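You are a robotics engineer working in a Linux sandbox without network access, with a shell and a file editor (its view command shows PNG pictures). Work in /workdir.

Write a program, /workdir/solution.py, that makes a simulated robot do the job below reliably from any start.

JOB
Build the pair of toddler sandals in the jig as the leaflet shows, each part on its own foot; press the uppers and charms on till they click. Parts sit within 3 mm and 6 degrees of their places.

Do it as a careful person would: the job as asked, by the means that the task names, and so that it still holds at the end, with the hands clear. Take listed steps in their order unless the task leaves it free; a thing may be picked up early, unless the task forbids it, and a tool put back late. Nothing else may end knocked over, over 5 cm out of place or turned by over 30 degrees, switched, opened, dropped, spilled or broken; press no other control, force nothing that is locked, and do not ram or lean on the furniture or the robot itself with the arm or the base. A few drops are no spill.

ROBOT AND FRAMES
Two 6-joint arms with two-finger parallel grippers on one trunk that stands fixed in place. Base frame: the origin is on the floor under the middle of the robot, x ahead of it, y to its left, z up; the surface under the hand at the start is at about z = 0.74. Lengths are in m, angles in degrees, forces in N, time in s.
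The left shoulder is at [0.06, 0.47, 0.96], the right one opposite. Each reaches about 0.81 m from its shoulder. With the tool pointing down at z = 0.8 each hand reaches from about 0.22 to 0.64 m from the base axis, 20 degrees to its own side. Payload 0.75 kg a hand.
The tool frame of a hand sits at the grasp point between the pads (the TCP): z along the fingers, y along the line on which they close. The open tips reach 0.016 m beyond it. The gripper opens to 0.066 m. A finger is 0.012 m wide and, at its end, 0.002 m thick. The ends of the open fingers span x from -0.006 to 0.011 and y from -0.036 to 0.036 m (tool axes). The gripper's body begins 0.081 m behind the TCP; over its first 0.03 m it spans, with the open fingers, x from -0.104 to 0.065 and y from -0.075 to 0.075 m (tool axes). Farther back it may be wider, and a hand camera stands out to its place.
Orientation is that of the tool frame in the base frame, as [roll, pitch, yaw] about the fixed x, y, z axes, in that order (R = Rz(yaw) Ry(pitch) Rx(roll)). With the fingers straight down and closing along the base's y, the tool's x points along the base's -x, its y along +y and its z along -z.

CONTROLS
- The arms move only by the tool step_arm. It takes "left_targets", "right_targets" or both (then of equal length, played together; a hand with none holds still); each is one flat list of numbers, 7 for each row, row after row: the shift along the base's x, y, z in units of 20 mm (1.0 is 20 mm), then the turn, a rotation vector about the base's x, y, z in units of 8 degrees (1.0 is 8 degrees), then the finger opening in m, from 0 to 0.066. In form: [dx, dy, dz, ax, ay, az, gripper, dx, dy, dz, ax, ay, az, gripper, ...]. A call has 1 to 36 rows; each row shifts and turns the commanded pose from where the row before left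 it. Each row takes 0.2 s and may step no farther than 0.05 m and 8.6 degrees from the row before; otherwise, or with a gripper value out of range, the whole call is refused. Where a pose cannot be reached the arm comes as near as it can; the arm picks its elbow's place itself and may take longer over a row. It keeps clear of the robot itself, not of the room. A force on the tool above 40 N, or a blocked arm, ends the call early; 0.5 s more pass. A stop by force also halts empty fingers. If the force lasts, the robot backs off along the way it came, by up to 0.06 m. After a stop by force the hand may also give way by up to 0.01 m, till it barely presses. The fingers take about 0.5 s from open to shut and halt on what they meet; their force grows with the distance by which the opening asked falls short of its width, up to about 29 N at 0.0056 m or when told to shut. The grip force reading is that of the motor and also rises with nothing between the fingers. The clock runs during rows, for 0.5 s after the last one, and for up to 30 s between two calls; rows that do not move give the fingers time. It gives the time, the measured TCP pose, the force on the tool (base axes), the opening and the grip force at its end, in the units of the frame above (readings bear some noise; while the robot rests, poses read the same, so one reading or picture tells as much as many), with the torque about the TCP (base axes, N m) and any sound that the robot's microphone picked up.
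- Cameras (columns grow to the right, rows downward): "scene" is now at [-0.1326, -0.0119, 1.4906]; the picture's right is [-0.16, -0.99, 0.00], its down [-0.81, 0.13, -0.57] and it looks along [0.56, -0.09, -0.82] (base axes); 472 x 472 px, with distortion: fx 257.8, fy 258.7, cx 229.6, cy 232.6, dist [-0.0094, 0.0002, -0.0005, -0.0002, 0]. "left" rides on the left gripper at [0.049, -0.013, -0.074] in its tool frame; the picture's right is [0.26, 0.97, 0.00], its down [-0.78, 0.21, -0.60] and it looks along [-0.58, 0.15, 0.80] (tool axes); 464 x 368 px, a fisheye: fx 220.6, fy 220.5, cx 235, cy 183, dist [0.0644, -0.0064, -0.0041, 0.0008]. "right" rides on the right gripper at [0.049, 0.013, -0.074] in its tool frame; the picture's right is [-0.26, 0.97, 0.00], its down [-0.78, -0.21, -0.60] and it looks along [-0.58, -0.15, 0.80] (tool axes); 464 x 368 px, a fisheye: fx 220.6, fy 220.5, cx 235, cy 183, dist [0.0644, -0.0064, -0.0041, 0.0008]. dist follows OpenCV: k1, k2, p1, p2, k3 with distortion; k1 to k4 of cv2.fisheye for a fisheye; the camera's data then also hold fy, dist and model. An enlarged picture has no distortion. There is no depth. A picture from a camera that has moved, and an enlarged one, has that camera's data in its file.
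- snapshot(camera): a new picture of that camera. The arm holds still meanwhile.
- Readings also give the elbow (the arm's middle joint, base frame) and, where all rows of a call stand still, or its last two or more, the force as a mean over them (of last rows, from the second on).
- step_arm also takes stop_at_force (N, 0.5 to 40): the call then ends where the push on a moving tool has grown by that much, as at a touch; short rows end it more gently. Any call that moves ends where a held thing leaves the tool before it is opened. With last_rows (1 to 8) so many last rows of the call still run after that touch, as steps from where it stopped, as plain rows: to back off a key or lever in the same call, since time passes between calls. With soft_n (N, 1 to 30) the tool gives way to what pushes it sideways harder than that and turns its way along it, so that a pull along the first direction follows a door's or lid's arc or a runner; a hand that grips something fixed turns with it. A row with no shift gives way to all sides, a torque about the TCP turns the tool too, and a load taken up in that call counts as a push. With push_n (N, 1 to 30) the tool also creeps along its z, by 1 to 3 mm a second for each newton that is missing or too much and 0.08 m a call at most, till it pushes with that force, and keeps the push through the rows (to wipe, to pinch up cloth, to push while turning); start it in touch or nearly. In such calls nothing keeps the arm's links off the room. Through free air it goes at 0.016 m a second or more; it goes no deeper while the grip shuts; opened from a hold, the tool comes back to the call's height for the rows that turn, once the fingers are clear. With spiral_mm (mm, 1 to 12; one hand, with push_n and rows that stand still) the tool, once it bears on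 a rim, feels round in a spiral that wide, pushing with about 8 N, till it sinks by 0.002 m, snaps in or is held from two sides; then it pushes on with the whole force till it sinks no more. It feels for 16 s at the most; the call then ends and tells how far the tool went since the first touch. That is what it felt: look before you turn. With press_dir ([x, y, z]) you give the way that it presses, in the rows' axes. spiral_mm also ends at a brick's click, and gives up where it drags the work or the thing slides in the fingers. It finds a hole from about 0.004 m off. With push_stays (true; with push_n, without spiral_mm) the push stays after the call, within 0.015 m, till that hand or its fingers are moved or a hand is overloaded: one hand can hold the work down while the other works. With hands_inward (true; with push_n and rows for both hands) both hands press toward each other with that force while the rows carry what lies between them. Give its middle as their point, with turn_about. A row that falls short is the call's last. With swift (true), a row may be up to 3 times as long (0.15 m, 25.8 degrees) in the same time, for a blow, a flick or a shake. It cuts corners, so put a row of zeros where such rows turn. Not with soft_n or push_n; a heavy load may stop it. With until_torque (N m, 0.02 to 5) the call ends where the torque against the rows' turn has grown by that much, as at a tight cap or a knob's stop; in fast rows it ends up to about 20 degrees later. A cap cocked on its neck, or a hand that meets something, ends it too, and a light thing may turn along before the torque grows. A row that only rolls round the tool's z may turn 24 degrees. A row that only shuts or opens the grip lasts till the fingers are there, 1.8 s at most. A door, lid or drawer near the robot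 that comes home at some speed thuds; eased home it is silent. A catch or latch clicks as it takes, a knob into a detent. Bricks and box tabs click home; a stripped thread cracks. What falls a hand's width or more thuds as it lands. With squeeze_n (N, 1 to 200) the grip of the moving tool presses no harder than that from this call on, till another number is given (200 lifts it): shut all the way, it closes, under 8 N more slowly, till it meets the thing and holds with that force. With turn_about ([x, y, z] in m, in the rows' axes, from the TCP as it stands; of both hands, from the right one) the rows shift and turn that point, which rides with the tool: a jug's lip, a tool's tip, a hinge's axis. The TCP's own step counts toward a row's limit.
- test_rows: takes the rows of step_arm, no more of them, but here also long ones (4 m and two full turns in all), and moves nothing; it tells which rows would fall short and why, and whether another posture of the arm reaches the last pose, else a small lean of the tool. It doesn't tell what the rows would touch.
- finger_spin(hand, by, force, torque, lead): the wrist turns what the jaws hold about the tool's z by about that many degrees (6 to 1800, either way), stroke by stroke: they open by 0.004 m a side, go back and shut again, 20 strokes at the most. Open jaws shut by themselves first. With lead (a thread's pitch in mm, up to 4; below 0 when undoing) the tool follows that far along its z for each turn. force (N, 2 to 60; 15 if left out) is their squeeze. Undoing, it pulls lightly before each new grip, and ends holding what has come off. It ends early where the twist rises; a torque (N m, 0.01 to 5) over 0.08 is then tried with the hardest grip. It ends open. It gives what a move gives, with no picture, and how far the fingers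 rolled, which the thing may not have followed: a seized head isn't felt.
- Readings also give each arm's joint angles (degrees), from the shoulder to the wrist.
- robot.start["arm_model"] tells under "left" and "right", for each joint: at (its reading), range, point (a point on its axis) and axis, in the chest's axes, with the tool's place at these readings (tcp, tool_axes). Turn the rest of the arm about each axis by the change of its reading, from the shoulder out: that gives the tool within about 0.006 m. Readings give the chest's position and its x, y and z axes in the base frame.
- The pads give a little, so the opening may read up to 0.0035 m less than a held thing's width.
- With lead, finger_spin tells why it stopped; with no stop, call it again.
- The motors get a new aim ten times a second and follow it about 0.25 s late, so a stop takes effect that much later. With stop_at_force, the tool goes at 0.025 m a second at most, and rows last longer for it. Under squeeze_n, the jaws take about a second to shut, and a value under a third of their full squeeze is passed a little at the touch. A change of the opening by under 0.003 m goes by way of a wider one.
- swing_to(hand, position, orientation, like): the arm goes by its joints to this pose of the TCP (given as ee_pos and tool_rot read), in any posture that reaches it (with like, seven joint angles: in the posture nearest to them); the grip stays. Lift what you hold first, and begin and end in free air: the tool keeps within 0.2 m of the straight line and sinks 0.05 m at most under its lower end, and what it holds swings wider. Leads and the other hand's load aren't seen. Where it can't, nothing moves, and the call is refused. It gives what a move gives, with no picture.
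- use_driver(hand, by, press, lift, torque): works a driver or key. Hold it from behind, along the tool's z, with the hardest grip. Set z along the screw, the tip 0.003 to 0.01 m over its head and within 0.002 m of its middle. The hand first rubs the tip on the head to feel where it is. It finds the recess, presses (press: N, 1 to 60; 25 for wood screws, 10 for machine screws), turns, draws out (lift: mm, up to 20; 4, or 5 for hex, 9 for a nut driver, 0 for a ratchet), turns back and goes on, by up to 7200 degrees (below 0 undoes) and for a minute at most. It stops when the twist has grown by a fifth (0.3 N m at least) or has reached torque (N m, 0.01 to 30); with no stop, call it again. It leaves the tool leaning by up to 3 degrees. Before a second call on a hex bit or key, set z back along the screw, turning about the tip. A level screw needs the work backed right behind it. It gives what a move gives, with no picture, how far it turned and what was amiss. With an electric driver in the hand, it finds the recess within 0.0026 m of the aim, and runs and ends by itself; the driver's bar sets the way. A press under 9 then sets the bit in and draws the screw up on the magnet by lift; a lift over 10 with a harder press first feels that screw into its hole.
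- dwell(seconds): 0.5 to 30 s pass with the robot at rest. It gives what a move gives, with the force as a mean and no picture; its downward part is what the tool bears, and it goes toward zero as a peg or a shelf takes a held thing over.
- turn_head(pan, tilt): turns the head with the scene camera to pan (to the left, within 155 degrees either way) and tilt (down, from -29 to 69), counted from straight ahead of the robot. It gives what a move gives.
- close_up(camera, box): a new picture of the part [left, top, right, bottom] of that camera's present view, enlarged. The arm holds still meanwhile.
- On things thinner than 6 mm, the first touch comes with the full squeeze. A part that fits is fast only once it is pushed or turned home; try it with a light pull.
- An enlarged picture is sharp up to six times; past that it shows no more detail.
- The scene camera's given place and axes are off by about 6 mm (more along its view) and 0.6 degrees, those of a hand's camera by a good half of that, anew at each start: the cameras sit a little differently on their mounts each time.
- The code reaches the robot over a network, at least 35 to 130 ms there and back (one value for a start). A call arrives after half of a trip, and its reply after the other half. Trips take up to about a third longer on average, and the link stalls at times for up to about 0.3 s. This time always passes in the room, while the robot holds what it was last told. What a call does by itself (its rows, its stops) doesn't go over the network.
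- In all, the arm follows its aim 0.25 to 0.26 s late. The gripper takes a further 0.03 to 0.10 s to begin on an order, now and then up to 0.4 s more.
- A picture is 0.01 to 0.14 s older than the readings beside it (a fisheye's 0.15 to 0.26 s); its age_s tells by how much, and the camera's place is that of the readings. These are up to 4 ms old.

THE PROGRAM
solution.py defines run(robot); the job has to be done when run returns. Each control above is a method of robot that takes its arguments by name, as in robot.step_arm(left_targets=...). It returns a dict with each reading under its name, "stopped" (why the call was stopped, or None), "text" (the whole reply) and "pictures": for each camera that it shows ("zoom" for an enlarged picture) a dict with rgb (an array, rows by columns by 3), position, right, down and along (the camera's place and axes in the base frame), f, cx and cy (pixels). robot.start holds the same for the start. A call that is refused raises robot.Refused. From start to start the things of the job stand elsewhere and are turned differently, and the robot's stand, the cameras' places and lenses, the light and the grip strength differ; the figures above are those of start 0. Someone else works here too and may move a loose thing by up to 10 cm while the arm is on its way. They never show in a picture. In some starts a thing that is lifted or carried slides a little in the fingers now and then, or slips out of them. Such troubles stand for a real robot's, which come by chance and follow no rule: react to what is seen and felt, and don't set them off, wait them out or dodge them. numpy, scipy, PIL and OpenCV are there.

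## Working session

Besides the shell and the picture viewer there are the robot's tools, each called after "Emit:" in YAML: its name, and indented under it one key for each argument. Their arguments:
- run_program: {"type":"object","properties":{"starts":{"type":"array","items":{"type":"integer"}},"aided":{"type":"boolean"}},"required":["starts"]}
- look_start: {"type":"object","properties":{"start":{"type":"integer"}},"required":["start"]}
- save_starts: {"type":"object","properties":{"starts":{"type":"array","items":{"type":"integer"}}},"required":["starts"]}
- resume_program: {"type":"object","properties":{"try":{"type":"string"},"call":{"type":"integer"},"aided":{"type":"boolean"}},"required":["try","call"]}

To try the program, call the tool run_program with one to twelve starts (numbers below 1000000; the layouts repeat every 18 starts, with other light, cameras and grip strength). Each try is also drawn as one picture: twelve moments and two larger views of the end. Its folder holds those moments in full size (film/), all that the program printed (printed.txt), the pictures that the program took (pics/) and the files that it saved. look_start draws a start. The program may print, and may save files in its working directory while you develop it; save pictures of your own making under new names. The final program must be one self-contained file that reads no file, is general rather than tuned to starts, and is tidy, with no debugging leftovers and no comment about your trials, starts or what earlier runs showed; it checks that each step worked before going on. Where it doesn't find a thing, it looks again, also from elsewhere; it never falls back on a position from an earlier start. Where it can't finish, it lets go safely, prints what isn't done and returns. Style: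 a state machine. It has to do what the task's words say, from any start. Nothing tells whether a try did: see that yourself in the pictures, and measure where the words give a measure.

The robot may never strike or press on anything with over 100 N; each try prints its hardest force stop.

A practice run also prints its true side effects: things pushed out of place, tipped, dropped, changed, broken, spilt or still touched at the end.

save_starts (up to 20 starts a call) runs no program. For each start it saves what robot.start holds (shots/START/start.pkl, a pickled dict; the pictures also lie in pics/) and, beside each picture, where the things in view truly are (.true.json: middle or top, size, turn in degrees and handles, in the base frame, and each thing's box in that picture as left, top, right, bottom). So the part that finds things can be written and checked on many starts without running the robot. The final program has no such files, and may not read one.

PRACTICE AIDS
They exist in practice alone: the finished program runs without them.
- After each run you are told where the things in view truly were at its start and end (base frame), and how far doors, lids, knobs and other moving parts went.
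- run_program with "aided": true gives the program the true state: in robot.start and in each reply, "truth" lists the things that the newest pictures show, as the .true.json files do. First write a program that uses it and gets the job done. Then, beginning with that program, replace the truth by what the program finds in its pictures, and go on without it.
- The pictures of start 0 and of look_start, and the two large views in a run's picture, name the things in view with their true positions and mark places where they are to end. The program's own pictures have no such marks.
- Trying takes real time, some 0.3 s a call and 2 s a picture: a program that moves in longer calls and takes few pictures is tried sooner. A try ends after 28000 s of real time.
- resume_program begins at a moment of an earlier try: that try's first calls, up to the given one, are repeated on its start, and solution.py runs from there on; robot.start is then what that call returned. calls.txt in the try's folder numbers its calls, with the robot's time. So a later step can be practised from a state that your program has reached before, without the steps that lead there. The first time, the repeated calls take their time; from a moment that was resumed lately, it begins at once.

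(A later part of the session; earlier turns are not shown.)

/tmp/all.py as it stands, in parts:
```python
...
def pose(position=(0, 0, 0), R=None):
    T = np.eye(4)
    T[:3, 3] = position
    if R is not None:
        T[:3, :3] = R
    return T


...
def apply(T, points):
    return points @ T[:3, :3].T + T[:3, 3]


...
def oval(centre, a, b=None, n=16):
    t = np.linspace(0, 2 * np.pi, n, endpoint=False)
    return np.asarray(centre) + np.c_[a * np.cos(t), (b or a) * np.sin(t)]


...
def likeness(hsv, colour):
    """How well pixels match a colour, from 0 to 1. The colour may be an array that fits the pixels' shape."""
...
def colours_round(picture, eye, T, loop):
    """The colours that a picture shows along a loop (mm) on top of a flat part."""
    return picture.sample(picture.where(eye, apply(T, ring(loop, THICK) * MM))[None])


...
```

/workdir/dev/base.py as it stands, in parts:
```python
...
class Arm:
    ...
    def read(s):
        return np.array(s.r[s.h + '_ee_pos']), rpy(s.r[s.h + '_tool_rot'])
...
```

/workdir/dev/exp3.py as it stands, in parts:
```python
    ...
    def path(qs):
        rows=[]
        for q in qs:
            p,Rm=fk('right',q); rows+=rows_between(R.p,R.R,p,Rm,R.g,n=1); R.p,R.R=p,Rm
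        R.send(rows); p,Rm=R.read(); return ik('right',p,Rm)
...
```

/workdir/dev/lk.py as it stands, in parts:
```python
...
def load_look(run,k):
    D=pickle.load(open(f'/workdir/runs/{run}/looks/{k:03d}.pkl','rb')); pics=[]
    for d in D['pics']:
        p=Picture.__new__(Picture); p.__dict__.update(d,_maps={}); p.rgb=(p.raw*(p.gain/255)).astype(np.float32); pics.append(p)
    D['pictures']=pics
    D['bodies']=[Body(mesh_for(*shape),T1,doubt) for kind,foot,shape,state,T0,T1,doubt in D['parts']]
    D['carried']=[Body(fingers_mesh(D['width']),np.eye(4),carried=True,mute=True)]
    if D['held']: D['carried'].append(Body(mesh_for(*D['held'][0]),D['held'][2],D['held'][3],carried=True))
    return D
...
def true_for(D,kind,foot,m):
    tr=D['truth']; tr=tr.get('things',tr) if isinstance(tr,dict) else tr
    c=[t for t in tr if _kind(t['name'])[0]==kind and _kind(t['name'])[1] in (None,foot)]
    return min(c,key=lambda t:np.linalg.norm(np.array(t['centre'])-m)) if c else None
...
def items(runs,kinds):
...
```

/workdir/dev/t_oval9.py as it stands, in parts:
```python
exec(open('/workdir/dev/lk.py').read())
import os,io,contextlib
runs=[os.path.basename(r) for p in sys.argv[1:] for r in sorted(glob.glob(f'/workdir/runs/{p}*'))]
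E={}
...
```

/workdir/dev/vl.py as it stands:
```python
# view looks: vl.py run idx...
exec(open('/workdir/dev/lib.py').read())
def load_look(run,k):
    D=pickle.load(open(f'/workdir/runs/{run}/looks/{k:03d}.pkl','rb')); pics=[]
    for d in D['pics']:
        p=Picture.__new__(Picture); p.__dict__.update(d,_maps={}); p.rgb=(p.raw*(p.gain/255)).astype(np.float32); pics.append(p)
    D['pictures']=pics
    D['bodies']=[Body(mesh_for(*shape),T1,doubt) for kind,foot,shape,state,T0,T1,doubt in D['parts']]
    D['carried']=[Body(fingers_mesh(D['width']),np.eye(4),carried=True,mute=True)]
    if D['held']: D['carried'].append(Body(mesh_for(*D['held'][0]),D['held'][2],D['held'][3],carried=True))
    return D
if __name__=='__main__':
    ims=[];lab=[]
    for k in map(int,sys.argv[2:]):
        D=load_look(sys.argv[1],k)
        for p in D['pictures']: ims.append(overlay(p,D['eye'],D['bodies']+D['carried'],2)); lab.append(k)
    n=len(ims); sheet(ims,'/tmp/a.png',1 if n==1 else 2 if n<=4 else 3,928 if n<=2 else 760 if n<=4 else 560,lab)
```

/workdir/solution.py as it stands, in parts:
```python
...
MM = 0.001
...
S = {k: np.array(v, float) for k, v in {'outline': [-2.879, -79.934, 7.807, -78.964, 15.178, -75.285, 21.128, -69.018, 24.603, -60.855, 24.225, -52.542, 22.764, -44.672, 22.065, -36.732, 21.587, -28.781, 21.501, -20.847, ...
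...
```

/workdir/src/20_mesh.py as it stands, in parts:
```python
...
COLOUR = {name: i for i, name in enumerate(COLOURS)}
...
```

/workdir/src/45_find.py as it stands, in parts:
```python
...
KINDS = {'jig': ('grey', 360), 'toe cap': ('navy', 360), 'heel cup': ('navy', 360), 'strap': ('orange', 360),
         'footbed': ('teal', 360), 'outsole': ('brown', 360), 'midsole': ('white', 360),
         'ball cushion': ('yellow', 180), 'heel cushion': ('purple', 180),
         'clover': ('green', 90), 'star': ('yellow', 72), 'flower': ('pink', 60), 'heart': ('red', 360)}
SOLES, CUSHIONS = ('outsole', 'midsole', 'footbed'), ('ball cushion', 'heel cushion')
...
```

View /tmp/a.png

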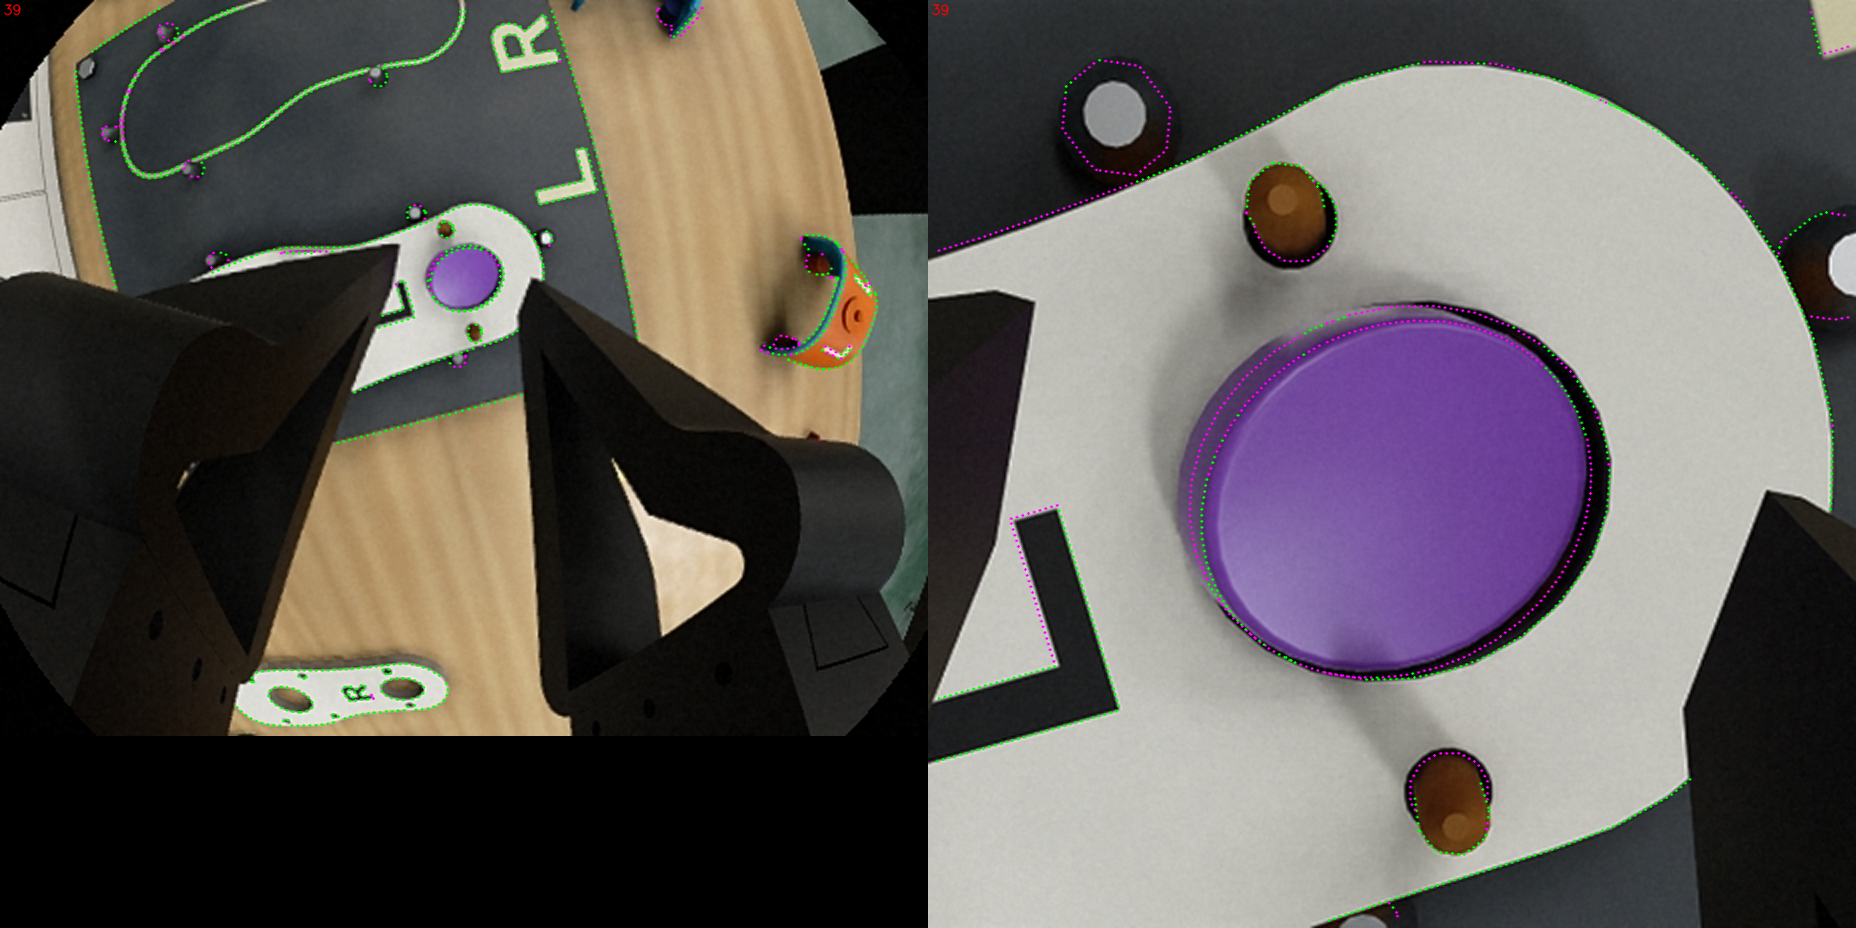

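```bash
cd /workdir; sed -n 288,406p runs/024_start11/log.txt | grep -v "settle\|refresh" | cut -c1-190
```

```text
[365 678s 877r] look#80 left blur 2.0 d [-0.07  0.42  0.6   0.11 -0.04  0.03] Ljig:0.12/33 Rball:0.85/20 Rflow:0.81/26
      focus 1.00/206 moved [ 0.16 -0.    0.    0.    0.   -1.19] true-est [-0.81 -0.13 -0.05] yaw 1.1 tilt 0
[368 684s 882r] at grasp [-0.32  0.94  1.53 -0.06 -0.04  0.12] [ 3.1 -2.3 -1.3]
[369 685s 882r] gripped 0.0266 0.0274 21.8
[373 693s 896r] look#81 left blur 2.5 d [ 0.66 -0.78  0.51 -0.23 -0.29 -0.11] Ljig:0.81/221 Louts:0.88/50 Routs:0.57/21 Lmids:0.97/334 Rmids:1.00/59 Rfoot:0.58/52
      held 0.82/179 moved [ 1.17 -0.03  0.02 -0.    0.    0.68] true-est [-0.74  0.53  0.15] yaw 0.9 tilt 1
[376 698s 907r] look#82 left blur 1.4 d [-0.23  0.98  0.11  0.2   0.09  0.12] Ljig:0.72/228 Louts:0.91/77 Routs:0.77/48 Lmids:0.75/339 Rmids:1.00/97 Rfoot:0.72/81
      held 0.76/185 moved [ 0.22 -0.    0.02  0.   -0.   -0.32] true-est [-0.48  1.33 -0.27] yaw 1.1 tilt 0
[380 714s 929r] wiggled [-1.23  0.3  -1.63] [-3.   2.3  3.2] False
[381 716s 933r] probed [ 0.72 -1.55 -1.39] [ 3.  -3.3 -0.2] False
[382 724s 950r] wiggled [-0.12  0.59 -1.93] [-4.   3.6  4.8] False
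[383 726s 955r] probed [ 1.39 -1.11 -1.75] [ 4.  -4.3  2.8] False
[383 726s 955r] BACK OFF 1
[387 731s 968r] look#83 left blur 1.1 d [ 0.32 -0.56 -0.33 -0.1  -0.01  0.07] Ljig:0.80/214 Louts:0.87/70 Routs:0.78/23 Lmids:0.95/333 Rmids:1.00/68 Rfoot:0.67/58
      held 0.82/179 moved [-0.19  0.03  0.02  0.   -0.    0.31] true-est [-0.55  0.91 -0.3 ] yaw 0.8 tilt 0
[390 737s 983r] look#84 left blur 1.2 d [-0.03  0.43  0.45  0.08 -0.07 -0.03] Ljig:0.70/251 Louts:0.91/95 Routs:0.71/35 Lmids:0.77/376 Rmids:0.99/91 Rfoot:0.84/80
      held 0.81/178 moved [-0.05  0.07  0.01  0.   -0.   -0.2 ] true-est [-0.41  1.22 -0.27] yaw 0.9 tilt 0
[397 758s 1013r] wiggled [-2.28  0.65 -1.7 ] [-6.1  5.5  3.4] False
[398 760s 1016r] probed [ 1.06 -1.9  -1.5 ] [ 5.  -5.4  3.1] False
[399 768s 1033r] wiggled [-0.12  0.13 -1.65] [-7.   6.5  4.9] False
[400 770s 1037r] probed [ 1.6  -1.13 -1.71] [ 3.1 -3.6  3.4] False
[400 770s 1037r] BACK OFF 2
[401 773s 1042r] REPLAN [('left', 34, 0.0, [0.34, 0.04], 27), ('left', 34, 0.4, [0.36, 0.25], 27), ('left', 28, 0.6, [0.36, 0.25], 28), ('left', 28, 3.3, [0.59, 0.05], 28)]
[404 778s 1050r] look#85 left blur 2.5 d [-0.81  0.07  0.45 -0.17  0.01  0.04] Lheel:0.97/29 Rtoe :0.94/62 Lstra:0.83/65 Lstar:0.78/49 Rflow:0.96/23
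      held 0.83/179 moved [ 0.03 -0.25  0.01 -0.   -0.    0.26] true-est [-0.77  2.08 -0.15] yaw 1.0 tilt 0
[406 784s 1056r] set down [1.19 0.04 0.05] [ 0.1 -0.1 -0.1]
[410 788s 1063r] look#86 left blur 1.8 d [-0.06 -0.04  0.3  -0.08 -0.05 -0.09] Lheel:1.00/29 Rtoe :0.89/63 Lstra:0.83/53 Lstar:0.92/26 Rflow:0.82/22
      focus 1.00/196 moved [ 1.14  0.57  0.   -0.    0.    0.39] true-est [-0.14  1.43 -0.05] yaw -0.4 tilt 0
[410 788s 1063r] INSPECT left ball cushion loose [ 1.14  0.57  0.   -0.    0.    0.39] 1.0 False 0
[410 788s 1063r] CHOOSE left ball cushion [('left', 28, 0.6, [0.36, 0.26], 28), ('left', 28, 3.3, [0.59, 0.05], 28)]
[413 791s 1069r] look#87 left blur 2.3 d [-0.55  0.99  1.42  0.62  0.19 -0.22] Ljig:0.26/73 Lstra:0.66/97 Lstar:0.82/28
      focus 1.00/196 moved [ 0.2   0.18  0.   -0.   -0.   -0.14] true-est [-0.34  1.25 -0.05] yaw -0.3 tilt 0
[416 795s 1075r] look#88 left blur 2.0 d [ 0.51 -0.45 -0.2  -0.24  0.04 -0.07] Ljig:0.34/38 Lstra:0.63/144 Lstar:1.00/40
      focus 1.00/206 moved [-0.43  0.05  0.   -0.   -0.    1.24] true-est [ 0.09  1.2  -0.05] yaw -1.5 tilt 0
[419 801s 1079r] at grasp [-0.88 -0.13  1.59  0.08 -0.04  0.11] [-0.9 -0.2  0.1]
[420 802s 1080r] gripped 0.0269 0.0278 22.4
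[424 810s 1093r] look#89 left blur 2.5 d [ 0.3  -0.18  0.76 -0.16 -0.25 -0.  ] Ljig:0.77/227 Louts:0.82/45 Routs:0.57/58 Lmids:0.91/329 Rmids:0.99/154 Rfoot:0.77/96
      held 0.76/173 moved [-0.27 -0.45  0.01  0.    0.   -0.23] true-est [-0.73  0.74 -0.69] yaw -0.3 tilt 1
[427 815s 1102r] look#90 left blur 1.3 d [ 0.07  0.18 -0.37  0.18  0.05  0.02] Ljig:0.71/275 Louts:0.92/90 Routs:0.90/88 Lmids:0.81/267 Rmids:0.98/191 Rfoot:0.66/77
      held 0.71/171 moved [ 0.01  0.1   0.01 -0.   -0.    0.21] true-est [-0.21  0.57 -0.56] yaw -1.0 tilt 1
[432 833s 1124r] wiggled [-0.54 -0.08 -1.32] [-4.5  3.5  5.6] False
[433 835s 1127r] probed [-0.07 -0.88 -1.24] [ 0.5 -0.7  6.3] False
[434 843s 1139r] wiggled [-0.29 -0.18 -1.37] [-7.1  5.9  6.3] False
[435 845s 1142r] probed [-0.27 -0.56 -1.47] [-8.   6.   2.3] False
[435 845s 1142r] BACK OFF 1
[439 851s 1155r] look#91 left blur 1.1 d [-0.11 -0.13  0.47 -0.01 -0.01 -0.07] Ljig:0.77/227 Louts:0.85/55 Routs:0.69/64 Lmids:0.91/325 Rmids:1.00/162 Rfoot:0.75/96
      held 0.69/172 moved [ 1.27  1.65  0.01  0.    0.   -1.63] true-est [-0.56  0.85 -0.08] yaw -7.2 tilt 3
[442 856s 1166r] look#92 left blur 1.2 d [ 0.07  0.16 -0.2   0.06  0.07  0.07] Ljig:0.71/280 Louts:0.91/108 Routs:0.90/88 Lmids:0.71/361 Rmids:1.00/194 Rfoot:0.69/58
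      held 0.65/170 moved [-0.01  0.11  0.01 -0.    0.   -0.77] true-est [-0.35  1.05 -0.14] yaw -6.6 tilt 2
[445 870s 1186r] wiggled [ 0.05 -0.54 -1.49] [-4.5  3.2  4.7] False
[446 872s 1189r] probed [ 0.65 -1.43 -0.8 ] [-5.7  4.4  0.7] False
[447 880s 1202r] wiggled [-0.59 -0.22 -1.86] [-7.2  6.   6.2] False
[448 882s 1204r] probed [ 1.79 -1.7  -1.57] [ 3.9 -3.8  2.9] False
[448 882s 1204r] BACK OFF 2
[449 885s 1208r] REPLAN [('left', 28, 0.0, [0.36, 0.26], 27), ('left', 28, 0.4, [0.36, 0.25], 27), ('left', 34, 0.7, [0.36, 0.25], 28), ('left', 34, 2.1, [0.59, 0.05], 28)]
[452 890s 1217r] look#93 left blur 2.5 d [-0.77  1.25  1.23  0.63  0.08 -0.27] Ljig:0.43/86 Lstra:0.66/97 Lstar:0.82/38
      held 0.90/173 moved [-0.29 -0.43  0.01  0.01  0.   -3.48] true-est [-0.68  1.92  0.23] yaw -4.1 tilt 2
[454 896s 1222r] set down [ 1.2  -0.43 -0.21] [ 0.4 -1.3  2.4]
[458 900s 1228r] look#94 left blur 2.1 d [ 0.2  -0.3   0.19  0.05 -0.02 -0.2 ] Ljig:0.47/58 Lstra:0.67/95 Lstar:0.77/31
      focus 1.00/196 moved [ 0.22  0.59  0.    0.    0.   -2.88] true-est [-0.22  1.41 -0.05] yaw -1.1 tilt 0
[458 900s 1228r] INSPECT left ball cushion loose [ 0.22  0.59  0.    0.    0.   -2.88] 1.0 False 0
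[458 900s 1228r] CHOOSE left ball cushion [('left', 34, 0.7, [0.36, 0.26], 28), ('left', 34, 2.1, [0.59, 0.05], 28)]
[461 905s 1233r] look#95 left blur 2.9 d [-0.76 -0.13  0.25 -0.1  -0.18  0.04] Ljig:0.44/16 Lheel:0.87/30 Rtoe :0.95/38 Lstar:0.80/25 Rflow:0.70/23
      focus 1.00/197 moved [-0.42  0.89  0.    0.   -0.   -2.18] true-est [ 0.16  0.51 -0.05] yaw 1.1 tilt 0
[464 908s 1239r] look#96 left blur 1.9 d [-0.05 -0.02  0.11  0.06  0.    0.04] Lheel:0.65/34 Lstar:0.71/14
      focus 0.99/207 moved [ 0.26 -0.29  0.    0.    0.   -0.47] true-est [-0.07  0.82 -0.05] yaw 1.5 tilt 0
[469 918s 1245r] at grasp [ 0.54 -0.1   1.64 -0.15  0.04  0.13] [ 0.3 -1.  -0.7]
[470 919s 1245r] gripped 0.0273 0.0278 22.0
NEW KEYS {'stopped in row 8 (left hand)': 'the held thing left the tool; the commanded pose is now the measured one'}
   [472] STOP stopped in row 8 (left hand): the held thing left the tool; the commanded pose is now the measured one
stopped: stopped in row 8 (left hand): the held thing left the tool; the commanded pose is now the measured one
[480 930s 1259r] SEARCH missing []
[480 930s 1260r] CHOOSE left ball cushion [('left', 34, 0.6, [0.37, 0.25], 28), ('left', 34, 2.1, [0.59, 0.05], 28)]
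[483 935s 1267r] examine left ball cushion {'left ball cushion': (np.float64(1.29), np.False_, 0)} [-0.04 -0.68 -0.01 -0.    0.   -1.14]
[483 935s 1267r] look#97 left blur 2.6 d [-0.84 -0.92  2.16  0.3   0.01  0.21] Ljig:0.53/194 Lstra:0.68/98 Lstar:0.93/28
      focus 1.00/195 moved [-0.03 -0.11  0.   -0.   -0.    0.13] true-est [ 0.3   0.2  -0.04] yaw -0.6 tilt 0
[486 940s 1272r] look#98 left blur 2.0 d [ 0.17 -0.5  -0.6  -0.38 -0.08 -0.17] Ljig:0.55/55 Lstra:0.73/157 Lstar:0.82/39
      focus 1.00/205 moved [ 0.1   0.26  0.   -0.    0.    0.13] true-est [ 0.5   0.4  -0.04] yaw -0.7 tilt 0
[488 944s 1275r] at grasp [ 0.25 -0.86 -0.53  0.16  0.1  -0.01] [-0.4  0.5 -1.6]
[489 945s 1275r] gripped 0.0269 0.0278 21.5
[493 953s 1287r] look#99 left blur 2.5 d [ 0.39 -0.13  0.31 -0.03 -0.23 -0.03] Ljig:0.75/219 Louts:0.83/47 Routs:0.62/53 Lmids:0.90/305 Rmids:1.00/146 Rfoot:0.76/95
      held 0.90/179 moved [ 0.53 -0.45  0.01 -0.01  0.01 -2.54] true-est [-0.71  0.76 -0.63] yaw -2.7 tilt 1
[496 958s 1299r] look#100 left blur 1.4 d [ 0.18 -0.04 -0.16  0.08  0.05  0.07] Ljig:0.76/251 Louts:0.91/98 Routs:0.89/85 Lmids:0.68/326 Rmids:0.99/177 Rfoot:0.77/91
      held 0.86/179 moved [-0.05 -0.14  0.01 -0.   -0.   -0.78] true-est [-0.94  0.93 -0.85] yaw -2.3 tilt 1
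[501 976s 1320r] wiggled [-2.    0.17 -3.49] [-6.7  3.5  1.9] False
[502 978s 1322r] probed [ 0.6  -0.75 -3.34] [-3.2  0.9  1.5] False
[503 980s 1324r] lowered [ 0.67 -0.15 -0.87] [0.  0.3 0.3]
[507 983s 1332r] look#101 left blur 1.1 d [-0.24  0.26  0.67 -0.13 -0.08 -0.05] Ljig:0.75/208 Louts:0.90/70 Routs:0.71/52 Lmids:0.95/459 Rmids:0.99/136 Rfoot:0.74/97
      focus 0.97/197 moved [ 0.8  -0.72  1.25 -1.8   0.66 -0.86] true-est [-0.89  1.35 -1.11] yaw -1.3 tilt 0
[507 983s 1332r] INSPECT left ball cushion placed [ 0.8  -0.72  1.25 -1.8   0.66 -0.86] 0.97 False 0
[507 983s 1332r] overlap 1.0 0.0 [0. 0. 0.]
```

```bash
cd /workdir; cat > dev/t_rim2.py <<'EOF'
exec(open('/workdir/dev/lk.py').read())
import os
runs=[os.path.basename(r) for p in sys.argv[1:] for r in sorted(glob.glob(f'/workdir/runs/{p}*'))]
for run,k,D,B,kind,foot,st in items(runs,CUSHIONS):
    if not D['truth'] or st!='placed': continue
    t=true_for(D,kind,foot,apply(B.T,B.mesh.middle)); p=D['pictures'][-1]
    ms=[q for q in D['parts'] if q[0]=='midsole' and q[1]==foot][0]; m=1 if foot=='L' else -1; H=S[kind.replace('cushion','hole')]
    seat=ms[5]@pose(np.array([m*H[0],H[1],0])*MM); r=[]
    for d in (-5,0.1,0.3,0.5,0.8):
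        rgb=colours_round(p,D['eye'],seat,oval((0,0),*(H[2:]+d),n=48))[0]
        ch=(rgb[:,1]-rgb[:,2])*(1 if kind[0]=='b' else -1)/rgb.max(1)
        hue=cv2.cvtColor(rgb[None],cv2.COLOR_RGB2HSV)[0]
        r.append((likeness(hue,COLOUR[KINDS[kind][0]]).mean(),((ch>(0.5 if kind[0]=='b' else 0.15))&(rgb.max(1)>0.12)).mean()))
    print(run,k,kind[:4],t['tilt'],np.array(r).T.round(2).tolist())
EOF
python3 dev/t_rim2.py 014 015 020 024
```

```text
015_start0 23 ball 22 [[1.0, 0.4, 0.32, 0.26, 0.18], [0.62, 0.38, 0.27, 0.19, 0.08]]
015_start0 32 heel 0 [[1.0, 0.0, 0.0, 0.0, 0.0], [1.0, 0.0, 0.0, 0.0, 0.0]]
015_start1 27 ball 0 [[1.0, 0.01, 0.0, 0.0, 0.0], [1.0, 0.0, 0.0, 0.0, 0.0]]
015_start1 39 heel 22 [[1.0, 0.11, 0.07, 0.06, 0.0], [1.0, 0.19, 0.19, 0.17, 0.0]]
015_start3 23 ball 0 [[1.0, 0.0, 0.0, 0.0, 0.0], [1.0, 0.0, 0.0, 0.0, 0.0]]
015_start3 28 heel 0 [[1.0, 0.0, 0.0, 0.0, 0.0], [1.0, 0.0, 0.0, 0.0, 0.0]]
015_start6 35 ball 0 [[1.0, 0.0, 0.0, 0.0, 0.0], [1.0, 0.0, 0.0, 0.0, 0.0]]
015_start6 40 heel 0 [[1.0, 0.0, 0.0, 0.0, 0.0], [1.0, 0.0, 0.0, 0.0, 0.0]]
020_start2 38 ball 0 [[1.0, 0.0, 0.0, 0.0, 0.0], [1.0, 0.0, 0.0, 0.0, 0.0]]
020_start2 43 ball 0 [[1.0, 0.0, 0.0, 0.0, 0.0], [1.0, 0.0, 0.0, 0.0, 0.0]]
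020_start2 48 heel 0 [[0.79, 0.0, 0.0, 0.0, 0.0], [1.0, 0.0, 0.0, 0.0, 0.0]]
020_start2 68 heel 0 [[0.78, 0.0, 0.0, 0.0, 0.0], [1.0, 0.0, 0.0, 0.0, 0.0]]
020_start4 38 ball 0 [[1.0, 0.0, 0.0, 0.0, 0.0], [1.0, 0.0, 0.0, 0.0, 0.0]]
020_start4 44 ball 0 [[1.0, 0.0, 0.0, 0.0, 0.0], [1.0, 0.0, 0.0, 0.0, 0.0]]
020_start4 49 heel 0 [[1.0, 0.0, 0.0, 0.0, 0.0], [1.0, 0.0, 0.0, 0.0, 0.0]]
020_start4 54 heel 0 [[1.0, 0.0, 0.0, 0.0, 0.0], [1.0, 0.0, 0.0, 0.0, 0.0]]
020_start5 33 ball 0 [[1.0, 0.04, 0.0, 0.0, 0.0], [1.0, 0.0, 0.0, 0.0, 0.0]]
020_start5 38 ball 0 [[1.0, 0.01, 0.0, 0.0, 0.0], [1.0, 0.0, 0.0, 0.0, 0.0]]
020_start5 43 heel 0 [[1.0, 0.0, 0.0, 0.0, 0.0], [1.0, 0.0, 0.0, 0.0, 0.0]]
020_start5 48 heel 0 [[1.0, 0.0, 0.0, 0.0, 0.0], [1.0, 0.0, 0.0, 0.0, 0.0]]
020_start7 34 ball 0 [[1.0, 0.01, 0.0, 0.0, 0.0], [1.0, 0.0, 0.0, 0.0, 0.0]]
020_start7 39 ball 0 [[1.0, 0.03, 0.0, 0.0, 0.0], [1.0, 0.02, 0.0, 0.0, 0.0]]
020_start7 47 heel 0 [[1.0, 0.0, 0.0, 0.0, 0.0], [1.0, 0.0, 0.0, 0.0, 0.0]]
020_start7 52 heel 0 [[1.0, 0.0, 0.0, 0.0, 0.0], [1.0, 0.0, 0.0, 0.0, 0.0]]
024_start10 36 ball 0 [[1.0, 0.01, 0.0, 0.0, 0.0], [1.0, 0.0, 0.0, 0.0, 0.0]]
024_start10 41 ball 0 [[1.0, 0.0, 0.0, 0.0, 0.0], [1.0, 0.0, 0.0, 0.0, 0.0]]
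024_start10 49 heel 0 [[0.44, 0.0, 0.0, 0.0, 0.0], [1.0, 0.0, 0.0, 0.0, 0.0]]
024_start10 55 heel 0 [[0.96, 0.0, 0.0, 0.0, 0.0], [1.0, 0.0, 0.0, 0.0, 0.0]]
024_start11 101 ball 0 [[1.0, 0.0, 0.0, 0.0, 0.0], [1.0, 0.0, 0.0, 0.0, 0.0]]
024_start11 107 ball 0 [[1.0, 0.0, 0.0, 0.0, 0.0], [1.0, 0.0, 0.0, 0.0, 0.0]]
024_start11 112 heel 0 [[1.0, 0.12, 0.0, 0.0, 0.0], [1.0, 0.15, 0.0, 0.0, 0.0]]
024_start11 117 heel 0 [[1.0, 0.0, 0.0, 0.0, 0.0], [1.0, 0.0, 0.0, 0.0, 0.0]]
024_start8 40 ball 0 [[1.0, 0.03, 0.0, 0.0, 0.0], [1.0, 0.0, 0.0, 0.0, 0.0]]
024_start8 46 ball 0 [[1.0, 0.0, 0.0, 0.0, 0.0], [1.0, 0.0, 0.0, 0.0, 0.0]]
024_start8 51 heel 0 [[1.0, 0.0, 0.0, 0.0, 0.0], [1.0, 0.0, 0.0, 0.0, 0.0]]
024_start8 57 heel 0 [[1.0, 0.0, 0.0, 0.0, 0.0], [1.0, 0.0, 0.0, 0.0, 0.0]]
024_start9 38 ball 0 [[1.0, 0.0, 0.0, 0.0, 0.0], [1.0, 0.0, 0.0, 0.0, 0.0]]
024_start9 44 ball 0 [[1.0, 0.0, 0.0, 0.0, 0.0], [1.0, 0.0, 0.0, 0.0, 0.0]]
024_start9 49 heel 0 [[0.73, 0.0, 0.0, 0.0, 0.0], [1.0, 0.0, 0.0, 0.0, 0.0]]
024_start9 54 heel 0 [[0.95, 0.0, 0.0, 0.0, 0.0], [1.0, 0.0, 0.0, 0.0, 0.0]]
```

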